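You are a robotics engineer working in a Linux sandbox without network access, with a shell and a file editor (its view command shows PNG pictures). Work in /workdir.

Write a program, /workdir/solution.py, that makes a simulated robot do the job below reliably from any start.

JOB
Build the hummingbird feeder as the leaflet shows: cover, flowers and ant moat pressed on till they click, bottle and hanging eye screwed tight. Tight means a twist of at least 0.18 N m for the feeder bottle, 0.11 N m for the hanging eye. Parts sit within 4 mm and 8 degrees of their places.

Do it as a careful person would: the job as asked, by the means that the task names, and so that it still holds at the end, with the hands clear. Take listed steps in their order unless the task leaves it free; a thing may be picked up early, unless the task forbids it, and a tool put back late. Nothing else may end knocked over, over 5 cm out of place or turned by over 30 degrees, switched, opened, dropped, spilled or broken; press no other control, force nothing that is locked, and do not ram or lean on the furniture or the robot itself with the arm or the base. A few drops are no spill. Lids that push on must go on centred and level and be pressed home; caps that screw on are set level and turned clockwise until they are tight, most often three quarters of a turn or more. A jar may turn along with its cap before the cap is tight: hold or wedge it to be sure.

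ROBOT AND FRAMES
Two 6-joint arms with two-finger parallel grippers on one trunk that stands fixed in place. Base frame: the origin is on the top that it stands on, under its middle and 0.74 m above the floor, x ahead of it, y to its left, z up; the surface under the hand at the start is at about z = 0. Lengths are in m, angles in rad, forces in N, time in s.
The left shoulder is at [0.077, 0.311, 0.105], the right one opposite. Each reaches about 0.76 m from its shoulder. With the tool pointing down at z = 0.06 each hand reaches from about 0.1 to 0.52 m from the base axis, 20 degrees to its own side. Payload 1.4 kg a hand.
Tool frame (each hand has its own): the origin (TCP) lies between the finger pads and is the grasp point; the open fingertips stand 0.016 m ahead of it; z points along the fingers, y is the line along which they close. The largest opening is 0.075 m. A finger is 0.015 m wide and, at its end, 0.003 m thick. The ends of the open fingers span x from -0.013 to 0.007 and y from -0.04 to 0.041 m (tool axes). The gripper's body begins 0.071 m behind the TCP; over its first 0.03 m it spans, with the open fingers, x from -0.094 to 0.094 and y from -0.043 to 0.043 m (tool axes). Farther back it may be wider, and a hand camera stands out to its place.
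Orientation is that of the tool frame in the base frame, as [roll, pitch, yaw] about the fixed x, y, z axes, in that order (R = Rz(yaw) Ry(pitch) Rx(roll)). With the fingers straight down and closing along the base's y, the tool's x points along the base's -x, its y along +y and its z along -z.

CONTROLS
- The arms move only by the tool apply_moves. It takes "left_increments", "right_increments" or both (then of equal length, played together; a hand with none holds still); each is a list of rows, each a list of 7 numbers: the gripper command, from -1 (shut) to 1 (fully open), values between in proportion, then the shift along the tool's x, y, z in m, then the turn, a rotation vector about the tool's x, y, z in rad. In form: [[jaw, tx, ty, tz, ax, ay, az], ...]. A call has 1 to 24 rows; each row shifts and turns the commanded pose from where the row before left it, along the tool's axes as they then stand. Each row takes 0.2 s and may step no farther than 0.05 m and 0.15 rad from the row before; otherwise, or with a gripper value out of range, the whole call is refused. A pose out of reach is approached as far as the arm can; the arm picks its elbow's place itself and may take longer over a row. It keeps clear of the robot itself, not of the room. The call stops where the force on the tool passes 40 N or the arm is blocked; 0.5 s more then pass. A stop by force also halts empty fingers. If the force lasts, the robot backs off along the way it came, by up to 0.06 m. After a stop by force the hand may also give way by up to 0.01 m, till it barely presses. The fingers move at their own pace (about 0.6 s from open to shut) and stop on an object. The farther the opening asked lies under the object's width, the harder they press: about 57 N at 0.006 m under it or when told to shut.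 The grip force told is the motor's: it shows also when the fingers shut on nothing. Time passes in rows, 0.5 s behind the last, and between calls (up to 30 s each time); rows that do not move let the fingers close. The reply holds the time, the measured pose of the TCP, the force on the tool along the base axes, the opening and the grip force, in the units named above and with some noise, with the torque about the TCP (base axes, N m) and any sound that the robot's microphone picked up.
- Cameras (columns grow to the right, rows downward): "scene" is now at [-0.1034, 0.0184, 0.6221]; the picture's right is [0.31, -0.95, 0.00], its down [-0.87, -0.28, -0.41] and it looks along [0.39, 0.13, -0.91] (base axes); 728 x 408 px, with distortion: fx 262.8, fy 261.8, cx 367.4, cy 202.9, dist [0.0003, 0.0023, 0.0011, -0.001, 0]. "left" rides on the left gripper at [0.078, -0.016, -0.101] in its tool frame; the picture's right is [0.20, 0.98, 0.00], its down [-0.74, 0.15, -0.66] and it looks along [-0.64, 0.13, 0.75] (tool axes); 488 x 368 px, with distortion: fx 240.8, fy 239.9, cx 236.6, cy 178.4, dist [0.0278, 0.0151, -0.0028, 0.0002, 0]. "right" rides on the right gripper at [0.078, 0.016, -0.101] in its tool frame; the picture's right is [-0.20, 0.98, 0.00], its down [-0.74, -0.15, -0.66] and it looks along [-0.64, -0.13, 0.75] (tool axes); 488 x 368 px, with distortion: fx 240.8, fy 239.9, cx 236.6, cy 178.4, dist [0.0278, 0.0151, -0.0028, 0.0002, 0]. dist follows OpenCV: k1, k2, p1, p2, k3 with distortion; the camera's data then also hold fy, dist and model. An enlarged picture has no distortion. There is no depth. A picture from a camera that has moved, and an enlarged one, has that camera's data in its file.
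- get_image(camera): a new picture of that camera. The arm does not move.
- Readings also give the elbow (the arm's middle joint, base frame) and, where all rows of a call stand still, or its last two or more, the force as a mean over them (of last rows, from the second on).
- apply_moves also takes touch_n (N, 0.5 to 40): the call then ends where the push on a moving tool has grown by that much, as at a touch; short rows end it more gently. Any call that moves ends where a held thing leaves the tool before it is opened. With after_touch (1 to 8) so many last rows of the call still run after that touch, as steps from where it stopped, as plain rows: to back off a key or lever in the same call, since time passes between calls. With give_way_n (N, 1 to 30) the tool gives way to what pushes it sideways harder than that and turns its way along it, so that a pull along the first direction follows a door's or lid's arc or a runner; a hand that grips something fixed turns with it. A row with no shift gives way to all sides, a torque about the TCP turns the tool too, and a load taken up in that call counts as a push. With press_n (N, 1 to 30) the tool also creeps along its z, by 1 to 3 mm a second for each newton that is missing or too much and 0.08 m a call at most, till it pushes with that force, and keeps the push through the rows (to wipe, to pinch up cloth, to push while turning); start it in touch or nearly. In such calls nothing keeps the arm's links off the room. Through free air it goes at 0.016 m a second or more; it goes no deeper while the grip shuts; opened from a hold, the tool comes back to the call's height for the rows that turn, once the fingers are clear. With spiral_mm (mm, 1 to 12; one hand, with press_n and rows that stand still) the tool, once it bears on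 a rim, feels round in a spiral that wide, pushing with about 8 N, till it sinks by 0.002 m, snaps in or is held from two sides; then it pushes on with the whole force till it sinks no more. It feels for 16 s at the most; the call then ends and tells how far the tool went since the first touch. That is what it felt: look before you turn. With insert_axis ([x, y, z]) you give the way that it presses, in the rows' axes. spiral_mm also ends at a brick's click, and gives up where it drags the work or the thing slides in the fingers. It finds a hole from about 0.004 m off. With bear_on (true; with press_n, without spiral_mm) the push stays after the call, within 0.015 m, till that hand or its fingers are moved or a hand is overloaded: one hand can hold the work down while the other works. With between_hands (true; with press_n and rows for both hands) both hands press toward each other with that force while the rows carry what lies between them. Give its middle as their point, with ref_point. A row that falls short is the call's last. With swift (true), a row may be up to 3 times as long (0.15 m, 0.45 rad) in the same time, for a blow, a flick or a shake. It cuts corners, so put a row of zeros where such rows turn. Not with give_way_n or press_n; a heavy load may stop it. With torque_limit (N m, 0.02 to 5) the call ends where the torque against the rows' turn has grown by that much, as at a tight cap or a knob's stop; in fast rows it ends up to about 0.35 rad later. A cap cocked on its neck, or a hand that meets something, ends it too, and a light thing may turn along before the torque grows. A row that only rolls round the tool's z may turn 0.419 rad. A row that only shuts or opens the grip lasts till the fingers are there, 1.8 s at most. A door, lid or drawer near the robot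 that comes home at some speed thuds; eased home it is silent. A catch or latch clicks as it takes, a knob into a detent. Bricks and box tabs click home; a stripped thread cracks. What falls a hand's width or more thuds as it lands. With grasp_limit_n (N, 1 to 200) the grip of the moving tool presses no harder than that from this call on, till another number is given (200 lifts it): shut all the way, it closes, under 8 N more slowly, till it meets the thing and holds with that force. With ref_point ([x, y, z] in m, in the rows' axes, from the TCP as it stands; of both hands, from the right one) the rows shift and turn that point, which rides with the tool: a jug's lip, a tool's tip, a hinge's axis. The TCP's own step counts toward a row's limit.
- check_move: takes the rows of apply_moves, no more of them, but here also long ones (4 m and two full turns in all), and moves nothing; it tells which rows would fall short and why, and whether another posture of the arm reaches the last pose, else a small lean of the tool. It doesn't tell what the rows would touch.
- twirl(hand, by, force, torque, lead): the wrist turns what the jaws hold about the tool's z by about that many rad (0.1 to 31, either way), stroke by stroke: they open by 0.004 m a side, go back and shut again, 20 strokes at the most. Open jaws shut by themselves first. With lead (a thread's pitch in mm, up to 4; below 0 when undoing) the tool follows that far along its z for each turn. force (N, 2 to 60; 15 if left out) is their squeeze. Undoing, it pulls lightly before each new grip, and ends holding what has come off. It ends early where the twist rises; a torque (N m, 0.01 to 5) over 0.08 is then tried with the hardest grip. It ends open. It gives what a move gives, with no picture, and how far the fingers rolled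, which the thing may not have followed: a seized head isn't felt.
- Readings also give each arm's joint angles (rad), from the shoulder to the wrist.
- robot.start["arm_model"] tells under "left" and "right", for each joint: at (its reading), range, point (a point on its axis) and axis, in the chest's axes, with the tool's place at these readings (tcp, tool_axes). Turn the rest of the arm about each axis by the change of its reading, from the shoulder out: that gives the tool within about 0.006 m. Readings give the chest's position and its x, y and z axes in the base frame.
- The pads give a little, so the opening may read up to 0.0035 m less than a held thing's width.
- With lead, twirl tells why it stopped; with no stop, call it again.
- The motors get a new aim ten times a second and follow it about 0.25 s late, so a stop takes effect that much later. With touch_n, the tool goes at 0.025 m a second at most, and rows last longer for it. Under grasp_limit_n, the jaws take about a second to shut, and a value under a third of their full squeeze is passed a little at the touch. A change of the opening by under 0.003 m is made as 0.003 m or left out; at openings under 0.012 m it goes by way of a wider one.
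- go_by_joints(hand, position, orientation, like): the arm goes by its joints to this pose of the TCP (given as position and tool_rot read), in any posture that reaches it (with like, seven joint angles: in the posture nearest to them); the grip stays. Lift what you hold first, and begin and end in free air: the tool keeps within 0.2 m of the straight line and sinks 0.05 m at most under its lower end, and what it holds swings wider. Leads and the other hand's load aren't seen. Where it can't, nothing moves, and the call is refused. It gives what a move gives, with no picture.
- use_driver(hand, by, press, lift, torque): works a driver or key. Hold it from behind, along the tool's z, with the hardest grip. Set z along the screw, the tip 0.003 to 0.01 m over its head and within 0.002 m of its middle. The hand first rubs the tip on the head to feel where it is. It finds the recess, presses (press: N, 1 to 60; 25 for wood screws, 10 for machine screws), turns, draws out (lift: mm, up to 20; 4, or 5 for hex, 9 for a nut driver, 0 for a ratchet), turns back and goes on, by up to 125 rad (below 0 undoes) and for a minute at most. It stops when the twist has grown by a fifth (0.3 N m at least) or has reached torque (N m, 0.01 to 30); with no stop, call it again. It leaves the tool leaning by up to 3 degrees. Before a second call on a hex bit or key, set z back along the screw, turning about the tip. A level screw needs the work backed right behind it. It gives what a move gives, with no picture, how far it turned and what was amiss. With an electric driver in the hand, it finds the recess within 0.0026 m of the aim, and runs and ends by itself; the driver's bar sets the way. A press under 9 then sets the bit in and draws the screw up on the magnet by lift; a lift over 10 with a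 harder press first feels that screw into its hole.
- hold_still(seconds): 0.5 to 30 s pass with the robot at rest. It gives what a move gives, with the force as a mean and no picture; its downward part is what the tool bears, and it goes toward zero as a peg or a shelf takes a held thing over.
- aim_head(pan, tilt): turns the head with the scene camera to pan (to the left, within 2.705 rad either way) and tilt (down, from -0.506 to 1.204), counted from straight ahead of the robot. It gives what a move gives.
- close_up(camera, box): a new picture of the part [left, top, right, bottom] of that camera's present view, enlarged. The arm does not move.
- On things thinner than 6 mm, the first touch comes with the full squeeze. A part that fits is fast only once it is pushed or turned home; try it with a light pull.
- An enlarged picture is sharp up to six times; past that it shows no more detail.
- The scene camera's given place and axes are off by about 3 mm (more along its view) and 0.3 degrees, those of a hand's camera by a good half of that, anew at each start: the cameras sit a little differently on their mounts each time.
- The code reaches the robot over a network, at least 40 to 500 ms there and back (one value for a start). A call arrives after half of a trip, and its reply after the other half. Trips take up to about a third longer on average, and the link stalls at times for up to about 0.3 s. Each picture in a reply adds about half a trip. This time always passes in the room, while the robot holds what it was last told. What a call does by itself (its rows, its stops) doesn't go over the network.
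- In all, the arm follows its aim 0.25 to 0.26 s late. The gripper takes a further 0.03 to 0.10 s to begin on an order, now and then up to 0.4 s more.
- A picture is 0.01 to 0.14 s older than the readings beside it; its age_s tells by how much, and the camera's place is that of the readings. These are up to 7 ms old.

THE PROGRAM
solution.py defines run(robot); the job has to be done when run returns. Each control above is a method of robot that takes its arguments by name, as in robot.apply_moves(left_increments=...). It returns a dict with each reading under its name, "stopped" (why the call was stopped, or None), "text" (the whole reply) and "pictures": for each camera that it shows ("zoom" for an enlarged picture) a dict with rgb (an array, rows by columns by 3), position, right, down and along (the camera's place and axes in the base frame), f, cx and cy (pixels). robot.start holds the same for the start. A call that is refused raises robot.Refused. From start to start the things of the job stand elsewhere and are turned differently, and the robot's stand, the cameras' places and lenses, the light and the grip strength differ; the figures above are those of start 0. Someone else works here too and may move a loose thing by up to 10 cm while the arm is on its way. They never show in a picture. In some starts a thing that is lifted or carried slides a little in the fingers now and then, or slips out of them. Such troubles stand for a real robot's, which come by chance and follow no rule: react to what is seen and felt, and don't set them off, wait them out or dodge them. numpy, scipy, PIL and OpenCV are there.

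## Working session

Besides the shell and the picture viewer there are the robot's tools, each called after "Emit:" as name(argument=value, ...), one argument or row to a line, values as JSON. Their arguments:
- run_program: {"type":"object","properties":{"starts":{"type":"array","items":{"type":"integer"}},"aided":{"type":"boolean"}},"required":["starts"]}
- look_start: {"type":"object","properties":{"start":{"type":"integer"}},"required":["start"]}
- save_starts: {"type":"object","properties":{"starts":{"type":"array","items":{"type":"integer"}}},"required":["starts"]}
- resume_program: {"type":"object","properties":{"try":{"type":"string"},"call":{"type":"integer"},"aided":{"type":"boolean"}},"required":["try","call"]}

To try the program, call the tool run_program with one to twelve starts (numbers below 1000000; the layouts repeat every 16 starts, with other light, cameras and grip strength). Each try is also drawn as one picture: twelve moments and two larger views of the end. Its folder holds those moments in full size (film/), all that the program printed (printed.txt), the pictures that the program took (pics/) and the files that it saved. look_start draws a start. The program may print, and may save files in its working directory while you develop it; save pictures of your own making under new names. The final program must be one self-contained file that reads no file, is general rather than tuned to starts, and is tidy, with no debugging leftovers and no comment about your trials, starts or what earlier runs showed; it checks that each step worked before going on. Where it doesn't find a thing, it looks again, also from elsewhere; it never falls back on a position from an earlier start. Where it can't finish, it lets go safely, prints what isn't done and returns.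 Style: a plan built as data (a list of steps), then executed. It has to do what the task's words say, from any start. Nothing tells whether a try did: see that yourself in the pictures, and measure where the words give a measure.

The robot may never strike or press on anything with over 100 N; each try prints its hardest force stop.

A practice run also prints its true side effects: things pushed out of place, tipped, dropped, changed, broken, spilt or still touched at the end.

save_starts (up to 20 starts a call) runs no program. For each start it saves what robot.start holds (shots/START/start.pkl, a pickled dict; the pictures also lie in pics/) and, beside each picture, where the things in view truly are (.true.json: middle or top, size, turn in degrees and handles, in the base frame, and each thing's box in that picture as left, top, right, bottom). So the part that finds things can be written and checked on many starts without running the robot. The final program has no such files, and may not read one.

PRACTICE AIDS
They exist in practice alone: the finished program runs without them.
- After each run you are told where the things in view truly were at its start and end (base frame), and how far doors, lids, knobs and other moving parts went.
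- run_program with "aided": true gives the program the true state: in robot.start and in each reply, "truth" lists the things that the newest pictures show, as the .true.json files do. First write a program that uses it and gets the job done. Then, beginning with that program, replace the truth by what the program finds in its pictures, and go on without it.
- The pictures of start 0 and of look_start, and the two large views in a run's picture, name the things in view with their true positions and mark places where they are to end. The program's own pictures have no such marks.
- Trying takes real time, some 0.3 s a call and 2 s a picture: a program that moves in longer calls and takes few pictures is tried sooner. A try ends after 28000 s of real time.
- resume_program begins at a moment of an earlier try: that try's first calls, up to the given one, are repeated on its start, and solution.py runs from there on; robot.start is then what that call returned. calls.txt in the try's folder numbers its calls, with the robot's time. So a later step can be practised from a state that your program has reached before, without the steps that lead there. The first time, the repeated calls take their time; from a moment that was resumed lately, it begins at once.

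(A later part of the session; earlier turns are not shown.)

```bash
cd /workdir && cat src/e_arm.py src/f_sight.py
```

```text
from d_belief import *  # BUILD


# --------------------------------------------------------------------------------------
# An arm: its kinematics, the errors of its readings, and moves that allow for joint friction
# --------------------------------------------------------------------------------------

LINKS = np.array([(0, 0, 0), (0.02, 0, 0.105), (0, 0, 0.264), (0, 0, 0.2523), (0, 0, 0.074), (0, 0, 0)])
JOINT_AXES = np.eye(3)[[2, 1, 1, 1, 0, 2]]
WRIST_TO_TCP = pose([0.044, 0, 0.1663])
JOINT_RANGES = np.array([(-2.55, 2.55), (-0.85, 2.059), (0.3, 2.814), (-1.296, 1.776), (-1.3, 1.3), (-2.059, 2.059)])
STIFFNESS = np.array([80.0, 80, 80, 10, 10, 10])
MASSES = [(1, 1.2, (0, 0, 0.132)), (2, 0.85, (0, 0, 0.126)), (3, 0.5, (0, 0, 0.044)), (5, 1.0, (0.004, 0, 0.056))]
USUAL_WEIGHT = np.array([0, -6.3, -4.7, 0, 0, 0])
USUAL_DRAG = np.array([[0] * 6, [0] * 6, [9, 20, 15, 13, 16, 16], [0, 3, 3, 0, 0, 0]]) / 1000
SLIP_STEP = 0.006  # a joint sticks, so it cannot be moved by less than this (rad)


class Failure(Exception):
    """A part of the job did not work out."""


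def link_frames(base, joints):
    """The frames of the six links and of the tool, for joint angles of any leading shape."""
    joints = np.asarray(joints, float)
    frames, T = [], base
    for i, (shift, axis) in enumerate(zip(LINKS, JOINT_AXES)):
        K, angle = np.pad(skew(axis), (0, 1)), joints[..., i, None, None]
        T = T @ (pose(shift) + np.sin(angle) * K + (1 - np.cos(angle)) * (K @ K))
        frames.append(T)
    return np.stack(frames + [T @ WRIST_TO_TCP], -3)


def joint_motions(frames, point):
    """How a point on the tool shifts, and the tool turns, with each joint."""
    axes = np.einsum("jab,jb->ja", frames[:6, :3, :3], JOINT_AXES)
    return np.vstack([np.cross(axes, point - frames[:6, :3, 3]).T, axes.T])


def leeway(joints):
    """How far the joints are from the nearest end of their ranges."""
    return np.minimum(joints - JOINT_RANGES[:, 0], JOINT_RANGES[:, 1] - joints).min(-1)


def camera_pose(data):
    axes = np.array([data["right"], data["down"], data["along"]], float).T
    return pose(data["position"], Rotation.from_matrix(axes).as_matrix())


class Camera(Frame):
    def __init__(self, belief, parent, nominal, spread, name, data):
        super().__init__(belief, parent, nominal, spread)
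        self.name, self.f = name, float(data["f"])
        self.middle = np.array([data["cx"], data["cy"]], float)
        self.size = np.array(np.shape(data["rgb"])[1::-1], float)

    def pixels(self, points):
        seen = apply(inv(self.pose), points)
        return seen[..., :2] / np.maximum(seen[..., 2:], 0.01) * self.f + self.middle

    def box(self, points):
        """The smallest box of the picture's proportions that shows the points and is still sharp."""
        pixels = np.clip(self.pixels(points), 0, self.size)
        half = self.size / 2 * np.clip((np.ptp(pixels, axis=0) / self.size).max() * 1.04, 1 / 6, 1)
        middle = np.clip((pixels.min(0) + pixels.max(0)) / 2, half, self.size - half)
        return [int(round(v)) for v in (*(middle - half), *(middle + half))]


class Arm(Frame):
    """The arm's own frame is the end of its linkage. Joint angles are "read" as the motors tell
    them; a "posture" is the joint angles at which a perfect arm has its hand where this one truly is."""

    STRAY = deviations(0.6, 0.6, 0.17, 0.17)

    def __init__(self, belief, name, start):
        self.name = name
        self.base = pose([*np.add(start["arm_model"][name]["point"][0], start["chest position"])[:2], 0])
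        self.reading = self.solve(self.read_pose(start))
        self.drag, self.ripple = USUAL_DRAG.copy(), np.zeros(6)
        self.doubt = np.diag(np.repeat([0, 0.004, 0.002, 0.004, 0.0015], 6)) ** 2
        self.lose_aim()
        self.opening = self.jaw = float(start[name + "_grip_width"])
        self.load = self.hold = None
        self.steadying = False
        self.taken_up = np.zeros(6)
        self.errors = belief.add(np.r_[[0.03] * 6, 0, 0.002, 0.002, 0.003, 0.003, 0.003, [0.0015] * 6])
        super().__init__(belief, Frame(belief, None, self.base, deviations(10, 3, 0.9, 0.2)), None, self.STRAY)
        self.hand = Frame(belief, self, np.eye(4), deviations(3, 4, 0.7, 0.7))
        data = start["pictures"][name]
        mount = inv(self.read_pose(start)) @ camera_pose(data)
        self.camera = Camera(belief, self.hand, mount, deviations(2, 2.5, 0.2, 0.2), name, data)

    def read_pose(self, reply):
        return pose(reply[self.name + "_position"], Rotation.from_euler("xyz", reply[self.name + "_tool_rot"]).as_matrix())

    def lose_aim(self):
        """The robot's commanded pose is unknown, except that it is near the reading."""
        frames = link_frames(self.base, self.reading)
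        J = joint_motions(frames, np.zeros(3))
        self.aim = self.reading.copy()
        self.doubt[:6] = self.doubt[:, :6] = 0
        self.doubt[:6, :6] = J @ J.T * 0.012 ** 2

    def weight(self, reading):
        """The torque of gravity on each joint."""
        frames, weight = link_frames(self.base, reading), np.zeros(6)
        for link, mass, point in MASSES:
            weight[:link + 1] += 9.81 * mass * joint_motions(frames, apply(frames[link], point))[2, :link + 1]
        return weight

    def drag_terms(self, reading):
        weight = self.weight(reading)
        return np.array([np.ones(6), weight - USUAL_WEIGHT, np.ones(6), np.abs(weight) - np.abs(USUAL_WEIGHT)])

    def droop_and_friction(self, reading):
        """How far each joint hangs behind its aim, and how far friction holds it back either way.
        Both grow with the weight on the joint; the ripple holds only near where the joint stands."""
        parts = self.drag * self.drag_terms(reading)
        ripple = self.ripple * np.exp(-np.abs(reading - self.reading) / 0.08)
        return parts[0] + parts[1] + ripple, np.clip(parts[2] + parts[3], 0.005, 0.05)

    @property
    def strain(self):
        """How hard each motor pulls, as a share of its joint's friction."""
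        droop, friction = self.droop_and_friction(self.reading)
        return (self.aim - droop - self.reading) / friction

    def take_reading(self, reply):
        reading = self.solve(self.read_pose(reply))
        self.belief.fade(self.slot, np.exp(-0.04 - norm(reading - self.reading) / 1.5), self.STRAY)
        self.ripple *= np.exp(-np.abs(reading - self.reading) / 0.08)
        self.reading, self.opening = reading, float(reply[self.name + "_grip_width"])
        self.taken_up = np.tanh(2 * self.strain)
        self.force = np.array(reply.get(self.name + "_mean force", reply[self.name + "_ft_force"]), float)
        self.moment = np.array(reply[self.name + "_moment"], float)

    def tool(self, joints):
        return link_frames(self.base, joints)[..., 6, :, :]

    def solve(self, T):
        """The joint angles for tool poses of any leading shape; out of reach they are out of range."""
        x, y, z = np.moveaxis((T @ inv(WRIST_TO_TCP))[..., :3, 3] - self.base[:3, 3], -1, 0)
        swing = np.arctan2(y, x)
        cos, sin = np.cos(swing)[..., None], np.sin(swing)[..., None]
        ahead, aside = cos * T[..., 0, :3] + sin * T[..., 1, :3], cos * T[..., 1, :3] - sin * T[..., 0, :3]
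        pitch = np.arctan2(ahead[..., 2], T[..., 2, 2]) % (2 * np.pi)
        upper, fore, wrist = LINKS[2:5, 2]
        out, up = np.hypot(x, y) - LINKS[1, 0] - wrist * np.sin(pitch), z - LINKS[1, 2] - wrist * np.cos(pitch)
        elbow = np.arccos(np.clip((out ** 2 + up ** 2 - upper ** 2 - fore ** 2) / (2 * upper * fore), -1, 1))
        shoulder = np.arctan2(out, up) - np.arctan2(fore * np.sin(elbow), upper + fore * np.cos(elbow))
        return np.stack([swing, shoulder, elbow, pitch - shoulder - elbow, -np.arcsin(np.clip(aside[..., 2], -1, 1)),
                         np.arctan2(aside[..., 0], aside[..., 1])], -1)

    def error_terms(self, reading):
        """Each joint is off by a constant, by a sag under gravity and by its backlash."""
        return np.hstack([np.eye(6), np.diag(self.weight(reading)), -np.diag(self.taken_up)])

    def true_joints(self, reading):
        return reading + self.error_terms(reading) @ self.belief.mean[self.errors]

    def local_at(self, reading):
        return nudge(link_frames(np.eye(4), self.true_joints(reading))[6], self.belief.mean[self.slot])

    @property
    def local(self):
        return self.local_at(self.reading)

    def jacobian(self, point):
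        return joint_motions(link_frames(self.carrier, self.true_joints(self.reading)), point)

    def motion(self):
        M = super().motion()
        M[:, self.errors] = self.jacobian(np.zeros(3)) @ self.error_terms(self.reading)
        return M

    @property
    def posture(self):
        return self.solve(self.hand.pose)

    def readings_for(self, postures):
        readings, offset = [], self.reading - self.posture
        for posture in postures:
            for _ in range(3):
                reached = self.solve(self.carrier @ self.local_at(posture + offset) @ self.hand.local)
                offset = np.clip(offset + posture - reached, -0.2, 0.2)
            readings.append(posture + offset)
        return np.array(readings)

    def aims_along(self, readings):
        """Aims that lead each joint along a path by as much as its friction holds it back, and
        then ease off; also the strain and the reading to be expected at the path's end."""
        strain, backlash, aims = np.clip(self.strain, -0.6, 0.6), self.belief.mean[self.errors][12:], []
        for before, after in zip([self.reading, *readings], readings):
            droop, friction = self.droop_and_friction(after)
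            previous, strain = strain, np.clip(strain + 800 * (after - before), -1, 1)
            if np.abs(strain - previous).max() > 0.8 and (not aims or np.abs(after - before).max() < 0.02):
                aims.append(before + droop + 0.8 * strain * friction)
            expected = after + backlash * (np.tanh(2 * strain) - self.taken_up)
            aims.append(expected + droop + strain * friction)
        return aims + [aims[-1], aims[-1], aims[-1] - 0.4 * strain * friction], strain, expected

    def rows(self, aims):
        """Rows for apply_moves that take the commanded pose through the aims."""
        rows, T = [], self.tool(self.aim)
        for aim in np.clip(aims, JOINT_RANGES[:, 0], JOINT_RANGES[:, 1]):
            whole = gap(T, self.tool(aim))
            count = int(max(norm(whole[:3]) / 0.044, norm(whole[3:]) / 0.135, np.abs(aim - self.aim).max() / 0.14)) + 1
            for following in self.tool(np.linspace(self.aim, aim, count + 1)[1:]):
                step, T = inv(T) @ following, following
                rows.append([float(v) for v in (np.clip(2 * self.jaw / WIDEST - 1, -1, 1), *step[:3, 3], *rotvec(step))])
            self.aim = aim
        return rows

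    def learn(self, readings, strain, expected):
        """After a move through free air, correct the commanded pose, the droop and the friction."""
        moved = ((readings[-1] - readings[-6:]) * strain > SLIP_STEP).any(0) & (np.abs(strain) == 1)
        to_joints = np.linalg.inv(joint_motions(link_frames(self.base, self.aim), np.zeros(3)))
        terms = self.drag_terms(self.reading) * [np.ones(6), np.ones(6), strain, strain]
        H = np.hstack([-to_joints, *map(np.diag, terms)])[moved]
        way = 0.1 + norm(np.diff(readings, axis=0)).sum()
        missed = np.clip(expected - self.reading, -0.03, 0.03) * moved
        self.doubt += np.diag(np.repeat([0, 0.0006, 0, 0.0004, 0], 6)) ** 2 * way
        gain = self.doubt @ H.T @ np.linalg.inv(H @ self.doubt @ H.T + np.eye(len(H)) * 0.0035 ** 2)
        change = gain @ missed[moved]
        self.doubt -= gain @ H @ self.doubt
        self.aim, self.drag = self.aim + to_joints @ change[:6], self.drag + change[6:].reshape(4, 6)
from e_arm import *  # BUILD


# --------------------------------------------------------------------------------------
# Looking: finding the parts and measuring where they are
# --------------------------------------------------------------------------------------

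SURE = 0.55  # the share of a shape's edges that a picture must bear out
PATCH = 0.1
PATCHES = [np.array([x, y, 0]) for x in (0.08, 0.28, 0.48, 0.68) for y in (-0.3, 0.1, 0.5)]


class Sight:
    def __init__(self, robot):
        self.robot = robot
        self.random = np.random.default_rng(0)
        self.belief = Belief()
        self.arms = [Arm(self.belief, name, robot.start) for name in ("left", "right")]
        self.things = [Thing(self.belief, kind) for kind in KINDS.values() for _ in range(kind.count)]
        data = robot.start["pictures"]["scene"]
        head = Frame(self.belief, None, camera_pose(data), np.zeros(6))
        self.scene = Camera(self.belief, head, np.eye(4), deviations(3, 5, 0.3, 0.3), "scene", data)

    def all(self, name):
        return [thing for thing in self.things if thing.name == name]

    def other(self, arm):
        return self.arms[arm is self.arms[0]]

    def snap(self, camera, points):
        data = self.robot.close_up(camera=camera.name, box=camera.box(points))["pictures"]["zoom"]
        if camera is self.scene:
            camera.parent.nominal = camera_pose(data)
        return Picture(data)

    def snap_thing(self, camera, thing):
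        margin = 3 * MM + 2.5 * np.sqrt(np.trace(thing.spread_from(camera)[:2, :2]) / 2)
        points = apply(thing.pose, thing.shape.edges[::5, :3])
        return self.snap(camera, np.vstack([points + way for way in around(4) @ camera.pose[:3, :3].T * margin]))

    def blockers(self, camera, thing):
        back = inv(camera.pose)
        others = [(other.shape, back @ other.pose) for other in self.things if other.found and other is not thing]
        if thing.kind.entry and not thing.parent and 2 * MM < thing.pose[2, 3] < BOARD_TOP:
            others.append((BOARD, back @ pose([*thing.pose[:2, 3], 0])))
        return others + [(gripper_shape(round(arm.opening, 4)), back @ arm.hand.pose) for arm in self.arms]

    def best_fit(self, picture, shape, expected, spread, blockers, tries):
        """The best of several fits that begin at different likely poses."""
        reach = 3 * np.sqrt(np.linalg.eigvalsh(spread[:2, :2])[1])
        wide = 2 * spread + np.diag(deviations(0.3, 0.5, 0.3, 0.3) ** 2)
        close = reach * picture.f / expected[2, 3] < 12
        best = picture.fit(shape, expected, wide, blockers, 0.0 if close else reach)
        for _ in range(tries):
            if best.support > 0.8:
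                break
            start = nudge(expected, self.random.multivariate_normal(np.zeros(6), wide / 2))
            fit = picture.fit(shape, expected, wide, blockers, 1.3 * reach + MM, start)
            fit = picture.fit(shape, expected, wide, blockers, start=fit.pose)
            if np.abs(gap(fit.pose, best.pose)[:3]).max() < 0.3 * MM and fit.support > SURE:
                return fit
            best = max(best, fit, key=lambda f: f.support * f.count ** 0.3)
        return best

    def take_in(self, picture, camera, frame, shape, fit):
        """Update the belief with a fit; one that comes as a surprise means that the thing has moved."""
        sight, pixel = fit.pose[:3, 3], fit.pose[2, 3] / picture.f
        coarse = 0.3 * pixel / shape.radius
        noise = np.diag([0.3 * pixel] * 3 + [1.5 * coarse] * 3) ** 2
        noise[:3, :3] += np.outer(sight, sight) * coarse ** 2
        before = self.belief.state()
        surprise = frame.observe(camera, fit, noise)
        if surprise > 30:
            self.belief.restore(before)
            frame.loosen(deviations(1, 1, 1, 1) * np.sqrt(surprise / 30))
            frame.observe(camera, fit, noise)
        return surprise

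    def look(self, camera, thing, tries=3):
        """Measure a thing where it is expected; tells whether it was seen there."""
        if np.abs(camera.pixels(thing.centre) / camera.size - 0.5).max() > 0.5 + 2 * thing.shape.radius:
            return False
        picture = self.snap_thing(camera, thing)
        expected, spread = thing.seen_from(camera)[0], thing.spread_from(camera)
        fit = self.best_fit(picture, thing.shape, expected, spread, self.blockers(camera, thing), tries)
        seen = fit.support > SURE and fit.count > 30
        surprise = 0  # DEV
        if seen:
            surprise = self.take_in(picture, camera, thing, thing.shape, fit)
        DEV.looked(self, picture, camera, thing, expected, fit, surprise)  # DEV
        return seen

    def look_around(self, camera, thing):
        """As look, but also for a thing that has shifted or tipped a little."""
        if self.look(camera, thing):
            return True
        before = self.belief.state()
        for spread in (deviations(2, 2, 4, 4), deviations(6, 5, 12, 12)):
            thing.loosen(spread)
            if self.look(camera, thing, tries=8):
                return True
        self.belief.restore(before)
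        return False

    def look_at_fingers(self, arm):
        """Measure how the camera sits on its hand."""
        shape = gripper_shape(round(arm.opening, 4))
        picture = self.snap(arm.camera, apply(arm.hand.pose, shape.edges[:, :3] + UP * 10 * MM))
        fit = self.best_fit(picture, shape, inv(arm.camera.local), arm.hand.spread_from(arm.camera), (), 4)
        if fit.support > 0.7:
            self.take_in(picture, arm.camera, arm.hand, shape, fit)
        DEV.note("fingers", arm.name, fit.support, self.belief.mean[arm.camera.slot] / MM)  # DEV
        return fit.support > 0.7

    def candidates(self, picture, kind, middle, reach, step, turn_step):
        """Scores and poses at which a kind of thing may stand upright near a place in the scene picture."""
        back, places = inv(self.scene.pose), grid(reach, step)
        T = pose([*middle[:2], kind.rest * MM])
        if kind.shape.plain:
            width = int(2 * kind.shape.radius * picture.f / (back @ T)[2, 3]) + 1
            share = cv2.blur(picture.colour(kind.shape.colour), (width, width))
            middles = picture.project(apply(back @ T, places + UP * kind.shape.centre[2]))
            places = places[picture.sample(share, middles[None])[0] > 0.08]
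        found, board = [], [(BOARD, back @ pose([*middle[:2], 0]))] if kind.entry and kind.rest else []
        for turn in np.arange(0, 2 * np.pi / kind.folds - 1e-6, turn_step) if kind.folds else [0.0]:
            if len(places):
                turned = T @ spin(turn) @ pose(-kind.shape.centre * [1, 1, 0])
                score = picture.scores(kind.shape, back @ turned, places @ back[:3, :3].T, step, board)
                for _ in range(kind.count + 1):
                    best = score.argmax()
                    found.append((score[best], pose(places[best]) @ turned))
                    score = np.where(norm(places - places[best]) < kind.shape.radius, 0, score)
        return sorted(found, key=lambda item: -item[0])

    def confirm(self, thing, place, spread):
        """Look closely whether a thing stands at a place in the scene picture; returns picture and fit."""
        kind = thing.kind
        picture = self.snap(self.scene, place + around(8) @ self.scene.pose[:3, :3].T * (kind.shape.radius + 15 * MM))
        fits = []
        for _, T in self.candidates(picture, kind, place, 8 * MM, MM, 7.5 * DEG)[:3]:
            thing.place(None, T, spread)
            fits.append((picture.fit(kind.shape, thing.seen_from(self.scene)[0], thing.spread_from(self.scene),
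                                     self.blockers(self.scene, thing)), T))
        return picture, max(fits, key=lambda item: item[0].support, default=None)

    def search(self, names, spread):
        """Search the table with the scene camera for the things of these names that are not found."""
        wanted = [KINDS[name] for name in names if any(not thing.found for thing in self.all(name))]
        found = {kind.name: [] for kind in wanted}
        for middle in PATCHES:
            halves = middle + around(2, np.pi / 2) * PATCH
            picture = self.snap(self.scene, np.vstack([half + around(8) * (PATCH + 0.09) for half in halves]))
            for kind, half in itertools.product(wanted, halves):
                found[kind.name] += self.candidates(picture, kind, half, PATCH, 2.5 * MM, 15 * DEG)
        for kind in wanted:
            tried = []
            for score, T in sorted(found[kind.name], key=lambda item: -item[0]):
                missing = [thing for thing in self.all(kind.name) if not thing.found]
                if not missing or score < 0.12 or len(tried) > kind.count + 5:
                    break
                place = apply(T, kind.shape.centre)
                taken = tried + [thing.centre for thing in self.things if thing.found]
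                if all(norm((place - other)[:2]) > 20 * MM for other in taken):
                    tried.append(place)
                    picture, best = self.confirm(missing[0], place, spread)
                    DEV.note("candidate", kind.name, score, place / MM, best and best[0].support, best and best[0].count)  # DEV
                    if best and best[0].support > SURE:
                        missing[0].place(None, best[1], spread)
                        missing[0].found = True
                        self.take_in(picture, self.scene, missing[0], kind.shape, best[0])
                    if best: DEV.looked(self, picture, self.scene, missing[0], best[0].pose, best[0], 0)  # DEV
```

```bash
cd /workdir && cat src/g_motion.py src/h_setup.py src/d_belief.py
```

```text
from f_sight import *  # BUILD


# --------------------------------------------------------------------------------------
# Moving: keeping clear of things, travelling, and fine alignment
# --------------------------------------------------------------------------------------

HEAD_POLE = [(0, 0, 0.06, 0.04), (-0.01, 0, 0.045, 0.8), (-0.06, 0, 0.045, 0.8)]
LOW_THINGS = 25 * MM  # the jig and the parts board are lower than this
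FOLDED = np.array([0.0, -0.35, 1.68, 1.4, 0.0, 0.0])
LEANING = np.array([0.0, 0.3, 1.02, 1.62, 0.0, 0.0])
JERKINESS = np.array([1.0, 1.8, 2.2, 1.0, 1.0, 3.0]) / 1000  # how far a joint misses a small step (rad)


def hand_spheres(arm, opening):
    """Spheres (x, y, z, radius) that make up a hand, in its own frame."""
    sections, spheres = np.array(FINGER_SECTIONS), []
    for z in (14, 8, 0, -11, -24, -40, -56):
        x0, x1, inner, outer = [np.interp(z, sections[:, 0], column) for column in sections.T[1:]]
        radius = max(2.0, (outer - inner) / 2)
        spheres += [(x, side * (opening / MM / 2 + (inner + outer) / 2), z, radius)
                    for x in np.linspace(x0 + radius, x1 - radius, 3) for side in (1, -1)]
    spheres += [(x, y * (12 + opening / MM / 2), -84, 24) for x in (-76, -44, -12) for y in (-1, 0, 1)]
    spheres += [(-44, 0, z, 42) for z in (-125, -165, -200)]
    lens = arm.camera.nominal[:3, 3] / MM
    spheres += [(*(lens + (8, 0, -10)), 22), (50, lens[1], -125, 12), (20, lens[1], -140, 12)]
    return np.array(spheres) * MM


def distances(spheres, cylinders):
    """The least distance of each set of spheres from upright cylinders that stand on the table."""
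    aside = np.hypot(*(spheres[..., None, k] - cylinders[:, k] for k in (0, 1))) - cylinders[:, 2]
    above = spheres[..., None, 2] - cylinders[:, 3]
    apart = np.where((aside > 0) & (above > 0), np.hypot(aside, above), np.maximum(aside, above))
    return (apart.min(-1) - spheres[..., 3]).min(-1)


def carried(frames, spheres):
    """Spheres given in a frame, in the base frame for each pose of it."""
    centres = spheres[:, :3] @ np.swapaxes(frames[..., :3, :3], -1, -2) + frames[..., None, :3, 3]
    return np.concatenate([centres, np.broadcast_to(spheres[:, 3:], centres[..., :1].shape)], -1)


class Motion(Sight):
    backdrop = None
    snaps = 0  # how many snap joints were heard to close, less those heard to come apart

    def link_spheres(self, frames):
        along = np.array([(0, 0, z, 0.04) for z in (0.0, 0.06, 0.12, 0.19, 0.255)])
        return np.concatenate([carried(frames[..., link, :, :], along) for link in (1, 2)], -2)

    def furniture(self):
        """The head's pole, and the leaflet and wall that stand behind the row of parts."""
        dish, cover = self.all("dish")[0], self.all("cover")[0]
        if self.backdrop is None and dish.found and cover.found:
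            ways = around(4, heading(dish.pose))
            ways = ways[np.argsort(np.abs(ways @ (dish.centre - cover.centre)))[:2]]
            back = max(ways, key=lambda way: way @ dish.centre)
            self.backdrop = [(*(dish.centre + back * (9 + behind))[:2], 9, top) for behind, top in ((0.24, 0.27), (0.38, 2))]
        return np.array(HEAD_POLE + (self.backdrop or []))

    def obstacles(self, arm, without=()):
        cylinders = [HEAD_POLE] + [[(*arm.base[:2, 3], 0.055, 0.15), (*self.other(arm).base[:2, 3], 0.07, 0.35)]]
        cylinders += [thing.bulk() for thing in self.things
                      if thing.found and thing is not arm.load and thing not in without]
        return np.vstack(cylinders)

    def clearance(self, arm, postures, opening, cylinders, floor=0.0, load=None):
        """For each posture, the least distance of the hand and its load from everything else."""
        frames, spheres = link_frames(arm.base, postures), hand_spheres(arm, opening)
        if load:
            points = load.shape.edges[:, :3]
            points = points[np.unique(np.round(points / 0.012), axis=0, return_index=True)[1]]
            spheres = np.vstack([spheres, np.c_[apply(load.local, points), np.full(len(points), 2 * MM)]])
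        spheres, (upper_arm, forearm) = carried(frames[:, 6], spheres), np.split(self.link_spheres(frames), 2, 1)
        bulky = spheres[:, spheres[0, :, 3] > 0.02]
        from_self = norm(bulky[:, :, None, :3] - upper_arm[:, None, :, :3]) - bulky[:, :, None, 3] - 0.04
        return np.min([distances(spheres, cylinders), distances(forearm, cylinders), from_self.min((1, 2)),
                       (spheres[..., 2] - spheres[..., 3]).min(1) - floor], 0)

    def hands_apart(self, arm, hands, opening):
        """For each pose of a hand, its least distance from the other hand."""
        other = self.other(arm)
        mine, theirs = carried(hands, hand_spheres(arm, opening)), carried(other.hand.pose, hand_spheres(other, other.opening))
        return (norm(mine[..., None, :3] - theirs[:, :3]) - mine[..., None, 3] - theirs[:, 3]).min((-1, -2))

    def route(self, arm, goal):
        """Corner postures of a way to a goal that keeps clear of everything."""
        other = self.other(arm)
        frames = link_frames(other.base, other.posture)
        x, y, z, radius = np.vstack([self.link_spheres(frames), carried(frames[6], hand_spheres(other, WIDEST))[::4]]).T
        cylinders = np.vstack([self.obstacles(arm), self.furniture(), np.c_[x, y, radius + 0.02, z + radius]])
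        start = arm.posture
        ends = self.clearance(arm, np.array([start, goal]), arm.opening, cylinders, LOW_THINGS, arm.load)

        def rated(corners):
            legs = zip(corners, corners[1:])
            postures = np.vstack([np.linspace(a, b, int(np.abs(b - a).max() / 0.05) + 2) for a, b in legs])
            places = arm.tool(postures)[:, :3, 3]
            wanted = np.min([end + 0.2 * norm(places - place) for end, place in zip(ends, places[[0, -1]])], 0)
            free = self.clearance(arm, postures, arm.opening, cylinders, LOW_THINGS, arm.load)
            lack = np.maximum(np.minimum(wanted, 0.028) - free - 3 * MM, 0)
            return 200 * (lack.max() + lack.mean()) + norm(np.diff(corners, axis=0)).sum(), lack.max(), corners

        best = rated(np.linspace(start, goal, 4))
        for _ in range(250):
            if not best[1]:
                break
            corners = best[2].copy()
            corners[1:3] += self.random.normal([0, -0.7, -0.2, 0, 0, 0], 0.5, (2, 6)) * self.random.choice([0.05, 0.12, 0.3])
            corners[1:3] = np.clip(corners[1:3], JOINT_RANGES[:, 0] + 0.14, JOINT_RANGES[:, 1] - 0.14)
            best = min(best, rated(corners), key=lambda item: item[0])
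        DEV.note("route", best[0], best[1] / MM, _, level=2)  # DEV
        if best[1] > 0.012:
            raise Failure(f"the {arm.name} arm has no clear way")
        return best[2]

    def play(self, arm, aims, **options):
        """Send aims to the robot; tells whether the call was stopped."""
        rows = arm.rows(aims)
        for first in range(0, len(rows), 24):
            reply = self.robot.apply_moves(**{arm.name + "_increments": rows[first:first + 24]}, **options)
            for either in self.arms:
                either.take_reading(reply)
            heard = str(reply.get("heard"))
            self.snaps += heard.count("snap") - heard.count("pop")
            DEV.played(self, arm, reply)  # DEV
            if reply["stopped"] or "out of reach" in reply["text"]:
                arm.lose_aim()
                return True
        return False

    def follow(self, arm, readings, free=True):
        """Move along a path of joint readings; free tells that nothing will be touched."""
        aims, strain, expected = arm.aims_along(readings)
        start = arm.reading
        if self.play(arm, aims):
            raise Failure(f"the {arm.name} arm was stopped on its way")
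        DEV.note("  follow", arm.name, (expected - arm.reading) / MM, "s", strain, "cB", np.array(arm.droop_and_friction(arm.reading)) / MM, level=2)  # DEV
        if free:
            arm.learn(np.vstack([start, readings]), strain, expected)

    def travel(self, arm, goal):
        corners = self.route(arm, goal)
        lengths = np.cumsum([0] + [max(np.abs(b - a).max(), 3 * norm(gap(arm.tool(a), arm.tool(b))[:3])) + 1e-9
                                   for a, b in zip(corners, corners[1:])])
        count = int(lengths[-1] / 0.1) + 4
        speeds = np.minimum(np.minimum(np.arange(count), np.arange(count)[::-1]) + 0.5, 3)
        along = np.cumsum(speeds) / speeds.sum() * lengths[-1]
        self.follow(arm, arm.readings_for(np.array([np.interp(along, lengths, joint) for joint in corners.T]).T))

    def straight(self, arm, goal, step=6 * MM, free=True):
        """Move the hand along a straight line, as far as the arm can."""
        postures = arm.solve(line_to(arm.hand.pose, goal, step))
        postures = postures[np.cumprod(leeway(postures) > min(0.0, leeway(arm.posture))) > 0]
        if len(postures):
            self.follow(arm, arm.readings_for(postures), free)

    def park(self, arm, swing):
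        """Swing an arm outward, out of the scene camera's view and out of the other arm's way."""
        for swing in np.linspace(swing, 0, 8):
            goal = (LEANING if swing > 1.5 else FOLDED) + np.eye(6)[0] * swing * np.sign(arm.base[1, 3])
            if self.clearance(arm, np.linspace(FOLDED, goal, 12), WIDEST, self.furniture()).min() > 0:
                break
        if np.abs(goal - arm.posture).max() > 0.15:
            self.travel(arm, goal)

    def trim(self, arm, frame, goal, weights):
        """Work the hand or its load to a goal close by, going by the readings, until the weighted
        error is below one. It uses as few joints as will do, and frees them with short pulses."""
        boost = np.zeros(6)
        for _ in range(8):
            weighted, wanted = weights @ arm.jacobian(frame.pose[:3, 3]), weights @ gap(frame.pose, goal)

            def solution(joints):
                used = weighted * joints
                step = np.linalg.solve(used.T @ used + np.eye(6), used.T @ wanted)
                return np.sum((wanted - used @ step) ** 2) + np.sum((JERKINESS * used) ** 2), step

            left, step = min(map(solution, itertools.product((0, 1), repeat=6)), key=lambda item: item[0])
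            if np.abs(wanted).max() < 0.9 or left > wanted @ wanted - 0.7:
                break
            before, way = arm.reading, np.sign(np.round(step, 5))
            if np.abs(step).max() > 2 * SLIP_STEP:
                self.follow(arm, np.array([before + step]))
            else:
                droop, friction = arm.droop_and_friction(before)
                self.play(arm, [before + droop + way * (1.15 * friction + boost) + 1.4 * step, before + droop + step])
                moved = np.sign(arm.reading - before) * (np.abs(arm.reading - before) > 0.0017)
                boost += 0.002 * np.abs(way) * np.where(moved == way, -1, 1)
                arm.ripple = np.clip(arm.ripple + 0.003 * (way - moved), -0.01, 0.01)
            DEV.note("  trim", wanted, "step", step / MM, "got", (arm.reading - before) / MM, level=1)  # DEV
from g_motion import *  # BUILD


# --------------------------------------------------------------------------------------
# Getting to know the table and the arms
# --------------------------------------------------------------------------------------

# How far the left and the right arm are swung aside, and the head's pan and tilt
LOOKOUTS = [((2.0, 0.0), 0.25, 1.0), ((2.42, 1.2), 0.5, 0.95), ((1.3, -0.3), -0.1, 1.1)]
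AS_LAID_OUT = deviations(5, 0.5, 0.3, 8)


class Survey(Motion):
    def stand_up(self, arm):
        """Raise a hand over everything that may be on the table."""
        T = arm.hand.pose
        outward = np.cross(unit((T - arm.base)[:3, 3] * [1, 1, 0]), UP)
        self.straight(arm, pose([*T[:2, 3], 0.19], rot(0.55 * outward) @ T[:3, :3]), 20 * MM)

    def survey(self, spread):
        """Check every loose thing with the scene camera and search for those that are missing."""
        for thing in self.things:
            thing.unchecked = thing.found and not thing.parent
        for swings, pan, tilt in LOOKOUTS:
            for arm, swing in zip(self.arms, swings):
                self.park(arm, swing)
            self.robot.aim_head(pan=pan, tilt=tilt)
            self.snap(self.scene, np.array(PATCHES))
            for thing in self.things:
                if thing.unchecked:
                    thing.found, thing.unchecked = self.look(self.scene, thing), False
            if not all(thing.found for thing in self.things):
                self.search(KINDS, spread)
            if all(thing.found for thing in self.things):
                return

    def viewpoints(self, arm, thing, count):
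        """Postures, as unlike each other as may be, from which a hand's camera faces a thing."""
        turns = self.random.uniform([-0.3, -0.7, -np.pi], [0.3, 0.3, np.pi], (600, 3))
        hands = np.array([pose(thing.centre) @ spin(z) @ DOWN @ pose(turn=[x, y, 0]) @ pose([0.0, 0.0, -0.115])
                          for x, y, z in turns])
        postures = arm.solve(hands)
        postures = postures[leeway(postures) > 0.12]
        if len(postures):
            cylinders = np.vstack([self.obstacles(arm), self.furniture()])
            postures = postures[self.clearance(arm, postures, WIDEST, cylinders, LOW_THINGS) > 0.035]
        chosen = [postures[norm(postures[:, 4:]).argmin()]] if len(postures) else []
        while 0 < len(chosen) < min(count, len(postures)):
            apart = norm((postures[:, None] - np.array(chosen)) * [1, 1, 1, 1, 2, 0.6]).min(1)
            chosen.append(postures[apart.argmax()])
        return chosen[:1] + sorted(chosen[1:], key=lambda posture: posture[5])

    def calibrate(self, arm):
        """Learn the errors of an arm's readings by looking at the large parts from several sides."""
        seen = 0
        large = sorted(self.all("dish") + self.all("cover"), key=lambda thing: norm(thing.centre - arm.base[:3, 3]))
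        for thing, count in zip(large, (4, 2)):
            for posture in self.viewpoints(arm, thing, count):
                self.travel(arm, posture)
                self.look_at_fingers(arm)
                seen += self.look(arm.camera, thing, tries=12)
        DEV.note("calibrated", arm.name, self.belief.mean[arm.errors] / MM, self.belief.mean[arm.parent.slot] / MM, self.belief.mean[arm.hand.slot] / MM)  # DEV
        if seen < 3:
            raise Failure(f"the {arm.name} hand's camera could not make out the dish and the cover")
        self.stand_aside(arm)

    def stand_aside(self, arm):
        self.park(arm, LOOKOUTS[0][0][self.arms.index(arm)])

    def prepare(self):
        for arm in self.arms:
            self.stand_up(arm)
        self.search(("dish", "cover"), AS_LAID_OUT)
        self.survey(AS_LAID_OUT)
        for thing in self.things:
            thing.home = thing.centre
        self.all("dish")[0].fitted = True
        DEV.note("missing", [t.name for t in self.things if not t.found])  # DEV
        for arm in self.arms[::-1]:
            self.calibrate(arm)
from b_parts import *  # BUILD
from c_vision import *  # BUILD


# --------------------------------------------------------------------------------------
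# What is believed: one Kalman filter over the errors of arms and cameras and the parts' poses
# --------------------------------------------------------------------------------------

def deviations(across, up, tilt, turn):
    """Standard deviations of a pose, given in millimetres and degrees."""
    return np.array([across * MM, across * MM, up * MM, tilt * DEG, tilt * DEG, turn * DEG])


def twists(origin, axes):
    """Maps a small shift and turn about origin, in the given axes, to a twist about the base's origin."""
    return np.block([[axes, skew(origin) @ axes], [np.zeros((3, 3)), axes]])


class Belief:
    def __init__(self):
        self.mean = np.zeros(0)
        self.covariance = np.zeros((0, 0))

    def add(self, spread):
        slot = slice(len(self.mean), len(self.mean) + len(spread))
        self.mean = np.pad(self.mean, (0, len(spread)))
        self.covariance = np.pad(self.covariance, (0, len(spread)))
        self.fade(slot, 0.0, spread)
        return slot

    def fade(self, slot, kept, spread):
        """Let some quantities drift back toward zero with the given spread; kept 0 forgets them."""
        self.mean[slot] *= kept
        self.covariance[slot] *= kept
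        self.covariance[:, slot] *= kept
        self.covariance[slot, slot] += np.diag(np.square(spread)) * (1 - kept ** 2)

    def state(self):
        return self.mean.copy(), self.covariance.copy()

    def restore(self, state):
        self.mean, self.covariance = (v.copy() for v in state)


class Frame:
    """An uncertain pose that rides on a parent frame, or on the base if the parent is None."""

    def __init__(self, belief, parent, nominal, spread):
        self.belief, self.parent, self.nominal = belief, parent, nominal
        self.slot = belief.add(spread)

    @property
    def local(self):
        return nudge(self.nominal, self.belief.mean[self.slot])

    @property
    def carrier(self):
        return self.parent.pose if self.parent else np.eye(4)

    @property
    def pose(self):
        return self.carrier @ self.local

    def motion(self):
        """The frame's twist for a change in each believed quantity."""
        M = self.parent.motion() if self.parent else np.zeros((6, len(self.belief.mean)))
        M[:, self.slot] += twists(self.pose[:3, 3], self.carrier[:3, :3])
        return M

    def seen_from(self, other):
        """Its pose in another frame, and how that changes with each believed quantity."""
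        mine = self.pose
        base, moved = (other.pose, other.motion()) if other else (np.eye(4), 0)
        return inv(base) @ mine, np.linalg.solve(twists(mine[:3, 3], base[:3, :3]), self.motion() - moved)

    def spread_from(self, other):
        H = self.seen_from(other)[1]
        return H @ self.belief.covariance @ H.T

    def place(self, parent, local, spread):
        self.parent, self.nominal = parent, local
        self.belief.fade(self.slot, 0.0, spread)

    def loosen(self, spread):
        self.belief.covariance[self.slot, self.slot] += np.diag(np.square(spread))

    def attach(self, parent):
        """Ride on another frame from now on."""
        self.nominal, H = self.seen_from(parent)
        self.parent = parent
        self.belief.mean[self.slot] = 0
        self.belief.covariance[self.slot] = H @ self.belief.covariance
        self.belief.covariance[:, self.slot] = self.belief.covariance @ H.T

    def observe(self, camera, fit, noise):
        """Take in a fit of this frame's pose in a camera; returns how surprising it was."""
        belief, before = self.belief, self.belief.mean
        for _ in range(3):
            T, H = self.seen_from(camera)
            shared = belief.covariance @ H.T
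            spread = H @ shared + noise
            blend = np.linalg.inv(np.eye(6) + fit.information @ spread)
            force = blend @ (fit.information @ (gap(T, fit.pose) + H @ (belief.mean - before)) + fit.pull)
            belief.mean = before + shared @ force
        left = belief.covariance - shared @ blend @ fit.information @ shared.T
        belief.covariance = (left + left.T) / 2
        return force @ spread @ force


class Thing(Frame):
    """A part. It is loose while it rides on the base, and else held or fitted."""

    def __init__(self, belief, kind):
        super().__init__(belief, None, np.eye(4), np.ones(6))
        self.name = kind.name
        self.squashed = None
        self.found = False
        self.fitted = False

    @property
    def kind(self):
        return KINDS[self.name]

    @property
    def shape(self):
        return self.squashed or self.kind.shape

    @property
    def centre(self):
        return apply(self.pose, self.kind.shape.centre)

    def bulk(self, T=None):
        """Upright cylinders (x, y, radius, top) around it, in the base frame."""
        T = self.pose if T is None else T
        if lean(T) > 10 * DEG:
            points = apply(T, self.kind.shape.edges[::7, :3])
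            middle = apply(T, self.kind.shape.centre)[:2]
            return np.array([[*middle, norm(points[:, :2] - middle).max(), points[:, 2].max()]])
        bulk = np.array(self.kind.bulk) * MM
        tops = apply(T, bulk[:, [0, 1, 3]])
        return np.c_[tops[:, :2], bulk[:, 2], tops[:, 2]]
```

```bash
cd /workdir && cat src/i_hands.py src/j_fit.py
```

```text
from h_setup import *  # BUILD


# --------------------------------------------------------------------------------------
# Handling: choosing a hold, picking up, passing from arm to arm by way of the table, letting go
# --------------------------------------------------------------------------------------

SLANTS = np.arange(-0.2, 0.95, 0.1)
HOVER = 15 * MM
JAW_MARGIN = 16 * MM
RELAY_COST = 1.0
NO_WAY = 1e3


@dataclass
class Hold:
    """A grip with the hand's pose in the part's frame."""
    grip: Grip
    slant: float
    hand: np.ndarray

    def turned(self, angle):
        return Hold(self.grip, self.slant, spin(angle) @ self.hand)

    @property
    def opening(self):
        return min(WIDEST, self.grip.width * MM + JAW_MARGIN)


@lru_cache
def holds_for(name):
    return [Hold(grip, slant, grip.hand(turn, slant))
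            for grip in KINDS[name].grips for turn in grip.headings for slant in SLANTS]


class Handling(Survey):
    def overhang(self, thing, T, hands):
        """How far a thing at a pose stands up above the fingertips."""
        return thing.bulk(T)[:, 3].max() - hands[..., 2, 3] - FINGERTIP * hands[..., 2, 2]

    def efforts(self, arm, thing, T, at_seat=False, holds=None):
        """For each hold (rows) and each of its like turns (columns), how awkward it is with the thing at a pose."""
        holds, turns = holds or holds_for(thing.name), thing.kind.turns(at_seat)
        hands = T @ np.array([spin(turn) for turn in turns]) @ np.array([[hold.hand] for hold in holds])
        above = hands.copy()
        above[..., 2, 3] += np.maximum(self.overhang(thing, T, hands), thing.kind.entry * MM) + HOVER
        postures, offset = arm.solve(hands), arm.reading - arm.posture
        spare = np.minimum(leeway(postures + offset), leeway(arm.solve(above) + offset))
        cylinders = self.obstacles(arm, [thing])
        surrounds = (norm(cylinders[:, :2] - T[:2, 3]) < 5 * MM) & (cylinders[:, 3] > thing.bulk(T)[0, 3]) & at_seat
        cylinders = np.vstack([cylinders[~surrounds], self.furniture()])
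        room, widths = np.zeros(spare.shape), np.array([[hold.opening] for hold in holds])
        for width in np.unique(widths):
            some = (spare > 0.05) & (widths == width)
            if some.any():
                room[some] = self.clearance(arm, postures[some], width, cylinders, floor=-0.02)
                if self.other(arm).steadying:
                    room[some] = np.minimum(room[some], self.hands_apart(arm, hands[some], width))
        room = np.minimum(room, (hands @ arm.camera.nominal)[..., 2, 3] - LOW_THINGS - 0.022)
        reach = norm(hands[..., :2, 3] - arm.base[:2, 3])
        effort = (0.06 / np.maximum(spare, 0.01) + 4 * MM / np.maximum(room, MM) - room.clip(max=0) / MM
                  + 2 * reach ** 2 + 4 * (1 + hands[..., 2, 2]) + 0.05 * postures[..., 5] ** 2)
        firm = np.array([[hold.grip.for_fitting or not at_seat] for hold in holds])
        return effort + NO_WAY * (2 * (spare <= 0.05) + ~(firm & (room > 2 * MM)))

    def transfer(self, thing, origins, targets, turns=None):
        """The cost, arm and hold of the easiest carry, given each arm's efforts at its two ends."""
        total = np.array([origin + target.min(1, keepdims=True) for origin, target in zip(origins, targets)])
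        arm, hold, turn = np.unravel_index(total.argmin(), total.shape)
        return total.min(), self.arms[arm], holds_for(thing.name)[hold].turned((thing.kind.turns() if turns is None else turns)[turn])

    def free_spots(self, thing, count):
        """Poses on the bare table between the arms at which a thing may be set down."""
        dish, spots = self.all("dish")[0], []
        jig = apply(dish.pose, np.vstack([around(4, np.pi / 4) * 0.085, around(4) * 0.06]))
        cylinders = np.vstack([self.obstacles(self.arms[0], [thing]), self.furniture(), jig[:, [0, 1, 2, 2]] * [1, 1, 0, 0] + [0, 0, 0.045, 0]]
                              + [[*other.home[:2], 0.06, 0] for other in self.things if other.kind.rest and other.found])
        for x, y, turn in self.random.uniform([0.08, -0.2, -np.pi], [0.45, 0.25, np.pi], (3000, 3)):
            T = pose([x, y, 0]) @ spin(turn)
            if len(spots) < count and distances(thing.bulk(T)[:, [0, 1, 3, 2]] * [1, 1, 0, 1], cylinders) > 0.012:
                spots.append(T)
        return spots

    def next_carry(self, thing, goal):
        """The cost, arm and hold with which to carry a thing to its seat; also a spot where it
        has to be set down and taken anew, if that is the easier way."""
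        origins = [self.efforts(arm, thing, thing.pose) for arm in self.arms]
        targets = [self.efforts(arm, thing, goal, at_seat=True) for arm in self.arms]
        ways = [(*self.transfer(thing, origins, targets), None)]
        for spot in self.free_spots(thing, 60) if ways[0][0] > 2 + RELAY_COST else []:
            between = [self.efforts(arm, thing, spot) for arm in self.arms]
            cost, arm, hold = self.transfer(thing, origins, between)
            ways.append((cost + self.transfer(thing, between, targets)[0] + RELAY_COST, arm, hold, spot))
        return min(ways, key=lambda way: way[0])

    def move_jaws(self, arm, opening):
        arm.jaw = opening
        self.play(arm, [arm.aim] * 2)

    def ease_to(self, arm, aim, step):
        count = int(np.abs(aim - arm.aim).max() / step) + 2
        self.play(arm, [*np.linspace(arm.aim, aim, count)[1:], aim, aim])

    def relax(self, arm):
        """Take all strain off the joints where they stand."""
        for _ in range(3):
            if np.abs(arm.strain).max() > 0.6:
                self.ease_to(arm, arm.reading + arm.droop_and_friction(arm.reading)[0], 0.03)

    def make_way(self, arm, place):
        """Take the other arm away from a place where this one is going."""
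        other = self.other(arm)
        if not other.steadying:
            self.park(other, 1.4 if other.name == "right" and place[1] < -0.05 else LOOKOUTS[0][0][self.arms.index(other)])

    def align(self, arm, frame, measure, weights, tries):
        """Bring the hand or its load to a goal, which measure() finds anew after each move."""
        for attempt in range(tries + 1):
            goal = measure()
            error = gap(frame.pose, goal)
            DEV.note("  align", error[:3] / MM, error[3:] / DEG, weights @ error)  # DEV
            if np.abs(weights @ error).max() < 1.1 + 0.15 * attempt or attempt == tries:
                return error
            self.trim(arm, frame, goal, weights)

    def locate(self, arm, thing):
        if not self.look_around(arm.camera, thing):
            thing.found = thing.fitted
            raise Failure(f"the {thing.name} is not where it was")
        return thing.pose

    def take_hold(self, arm, thing, hold):
        self.make_way(arm, thing.centre)
        height = self.overhang(thing, thing.pose, thing.pose @ hold.hand) + HOVER
        arm.jaw = hold.opening
        self.travel(arm, arm.solve(raised(thing.pose @ hold.hand, height)))
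        for across in (2.2, 1.0, 1.0):
            self.align(arm, arm.hand, lambda: raised(self.locate(arm, thing) @ hold.hand, height),
                       np.diag(1 / deviations(across, 8, 2.5, 3)), 3)
            self.straight(arm, raised(thing.pose @ hold.hand, 0.5 * MM))
            if gap(thing.pose @ hold.hand, arm.hand.pose)[2] < 5 * MM:
                return self.close_on(arm, thing, hold)
            self.straight(arm, raised(arm.hand.pose, HOVER))
        raise Failure(f"the fingers do not get down around the {thing.name}")

    def close_on(self, arm, thing, hold):
        self.align(arm, arm.hand, lambda: self.locate(arm, thing) @ hold.hand,
                   np.diag(1 / deviations(1.2, 1.0 + hold.grip.depth / 12, 1.2, 2 if thing.kind.folds else 6)), 3)
        self.move_jaws(arm, (hold.grip.width - 1.5) * MM if thing.kind.soft else 0.0)
        DEV.note("gripped", thing.name, arm.opening / MM, hold.grip.width)  # DEV
        if not -4 < arm.opening / MM - hold.grip.width < 3:
            raise Failure(f"the fingers did not close on the {thing.name}")
        thing.attach(arm.hand)
        thing.loosen(deviations(0.7, 0.5, 1.2, 1.5))
        arm.load, arm.hold = thing, hold
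        if thing.kind.soft:
            across, share = thing.local[1, :3], 1 - arm.opening / MM / hold.grip.width
            thing.squashed = ring_shape(pose(turn=np.eye(3) - share * np.outer(across, across)))

    def pick(self, arm, thing, hold):
        self.take_hold(arm, thing, hold)
        self.straight(arm, raised(arm.hand.pose, max(thing.kind.entry * MM + HOVER, 0.025)), 4 * MM, free=False)
        self.check_load(arm)

    def holds_load(self, arm):
        """See how the load lies in the fingers; tells whether it is still there."""
        return arm.opening > 1.5 * MM and self.look_around(arm.camera, arm.load)

    def check_load(self, arm):
        if not self.holds_load(arm):
            raise Failure(f"the {arm.load.name} has slipped from the fingers")

    def release(self, arm, host=None, opening=None):
        """Open the fingers; the load stays on its host, or on the table."""
        self.relax(arm)
        thing, arm.load = arm.load, None
        thing.squashed = None
        thing.attach(host)
        thing.loosen(deviations(0.7, 1.5, 1.5, 1.5))
        self.move_jaws(arm, min(WIDEST, opening or arm.opening + 12 * MM))

    def withdraw(self, arm, thing):
        height = self.overhang(thing, thing.pose, arm.hand.pose) + HOVER
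        if height > 0:
            self.straight(arm, raised(arm.hand.pose, height))

    def get_clear(self, arm):
        """Open an empty hand and raise it over the things around it."""
        if arm.jaw < arm.opening + MM:
            self.move_jaws(arm, min(WIDEST, arm.opening + 8 * MM))
        tips = apply(arm.hand.pose, UP * FINGERTIP)
        cylinders = np.vstack([thing.bulk() for thing in self.things])
        top = cylinders[norm(cylinders[:, :2] - tips[:2]) < cylinders[:, 2] + 0.04, 3].max(initial=LOW_THINGS)
        if tips[2] < top + HOVER / 2:
            self.straight(arm, raised(arm.hand.pose, top + HOVER - tips[2]))

    def set_down(self, arm, spot):
        thing = arm.load
        self.travel(arm, arm.solve(raised(spot, HOVER + 10 * MM) @ inv(thing.local)))
        self.check_load(arm)
        self.straight(arm, raised(spot, -3 * MM) @ inv(thing.local), 4 * MM, free=False)
        self.release(arm)
        thing.place(None, pose([*thing.pose[:2, 3], 0]) @ spin(heading(thing.pose)), deviations(3, 0.5, 0.3, 3))
        self.withdraw(arm, thing)
from i_hands import *  # BUILD


# --------------------------------------------------------------------------------------
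# Fitting: entering a seat, pressing home, screwing tight
# --------------------------------------------------------------------------------------

@dataclass
class Seat:
    """Where a part belongs, in the frame of the part that takes it."""
    host: Thing
    local: np.ndarray
    landmarks: tuple = ()

    @property
    def pose(self):
        return self.host.pose @ self.local

    def goal(self, thing):
        """Where the hand lets the thing go: a soft one is only put into the seat's mouth."""
        return raised(self.pose, (thing.kind.entry + 4) * MM * thing.kind.soft)

    def nearest(self, thing):
        """The seated pose that is turned most nearly as the thing is now."""
        turn = heading(inv(self.pose) @ thing.pose)
        return self.pose @ spin(turn - wrap(turn, 2 * np.pi / thing.kind.folds) if thing.kind.keyed else turn)

    def offset(self, thing):
        """How far the thing is from being seated, in the seat's axes."""
        return gap(np.eye(4), inv(self.nearest(thing)) @ thing.pose)


class Fitting(Handling):
    def present(self, arm, seat):
        """Carry the load to a place above its seat."""
        thing = arm.load
        turns = thing.kind.turns(at_seat=True)
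        effort = self.efforts(arm, thing, seat.goal(thing), at_seat=True, holds=[Hold(arm.hold.grip, 0, inv(thing.local))])[0]
        if effort.min() > NO_WAY + 10:
            raise Failure(f"the {arm.name} hand cannot bring the {thing.name} to its place")
        goal = seat.pose @ spin(turns[effort.argmin()])
        self.travel(arm, arm.solve(raised(goal, thing.kind.entry * MM + HOVER) @ inv(thing.local)))

    def find_seat(self, arm, seat):
        for _ in range(3):
            if any([self.look(arm.camera, thing) for thing in (*seat.landmarks, seat.host)]):
                return
            arm.loosen(3 * arm.STRAY)
        raise Failure(f"the {seat.host.name} cannot be seen")

    def measure(self, arm, seat):
        """Look at the load and its seat; returns the load's offset from being seated."""
        self.check_load(arm)
        self.find_seat(arm, seat)
        DEV.note("  offset", seat.offset(arm.load)[:3] / MM, seat.offset(arm.load)[3:] / DEG)  # DEV
        return seat.offset(arm.load)

    def hover(self, arm, seat, height, tolerance, tries):
        """Line the load up at a height from which the shoulder alone swings it into the seat's mouth."""
        thing = arm.load
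        swing = arm.jacobian(thing.pose[:3, 3])[:, 1]
        swing /= swing[2]

        def goal():
            self.measure(arm, seat)
            return nudge(seat.nearest(thing) @ pose(UP * thing.kind.entry * MM), swing * height)

        self.align(arm, thing, goal, (np.eye(6) - np.outer(swing - np.eye(6)[2], np.eye(6)[2])) / tolerance[:, None], tries)

    def dip(self, arm, seat, depth):
        """Swing the load down by the shoulder alone, to a depth below the seat's mouth."""
        thing = arm.load
        drop = seat.offset(thing)[2] - thing.kind.entry * MM + depth
        step = -np.eye(6)[1] * drop / arm.jacobian(thing.pose[:3, 3])[2, 1]
        self.follow(arm, arm.reading + np.outer([0.5, 1], step), free=False)

    def enter(self, arm, seat):
        """Bring the load into the mouth of its seat."""
        mouth = arm.load.kind.entry * MM
        for attempt in range(8):
            if self.measure(arm, seat)[2] < mouth - 2 * MM:
                return
            self.lower(arm, seat, mouth + 3.5 * MM)
            self.hover(arm, seat, 3.2 * MM, deviations(0.4 if attempt else 0.6, 2, 0.9, 1.3 if arm.load.kind.keyed else 8), 3)
            self.dip(arm, seat, 4.5 * MM)
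        raise Failure(f"the {arm.load.name} did not enter its seat")

    def lower(self, arm, seat, height):
        """Move the load straight to a height over its seated pose."""
        thing = arm.load
        self.straight(arm, seat.nearest(thing) @ pose(UP * height) @ inv(thing.local), 3 * MM, free=False)

    def push(self, arm, force, point):
        """Bear straight down on a point with a force."""
        J = arm.jacobian(point)
        sinking = np.linalg.solve(J, [0, 0, -1, 0, 0, 0])
        droop, friction = arm.droop_and_friction(arm.reading)
        self.ease_to(arm, arm.reading + droop + np.clip(sinking, -1, 1) * friction - J[2] * force / STIFFNESS, 0.015)

    def press(self, arm, snaps):
        """Push on the load harder and harder until so many joints have snapped; tells whether they have."""
        for force in (6, 14, 21, 27, 32):
            if self.snaps < snaps:
                self.push(arm, force, arm.load.pose[:3, 3])
                DEV.note("  pushed", force, arm.force, self.snaps)  # DEV
        self.relax(arm)
        return self.snaps >= snaps
```

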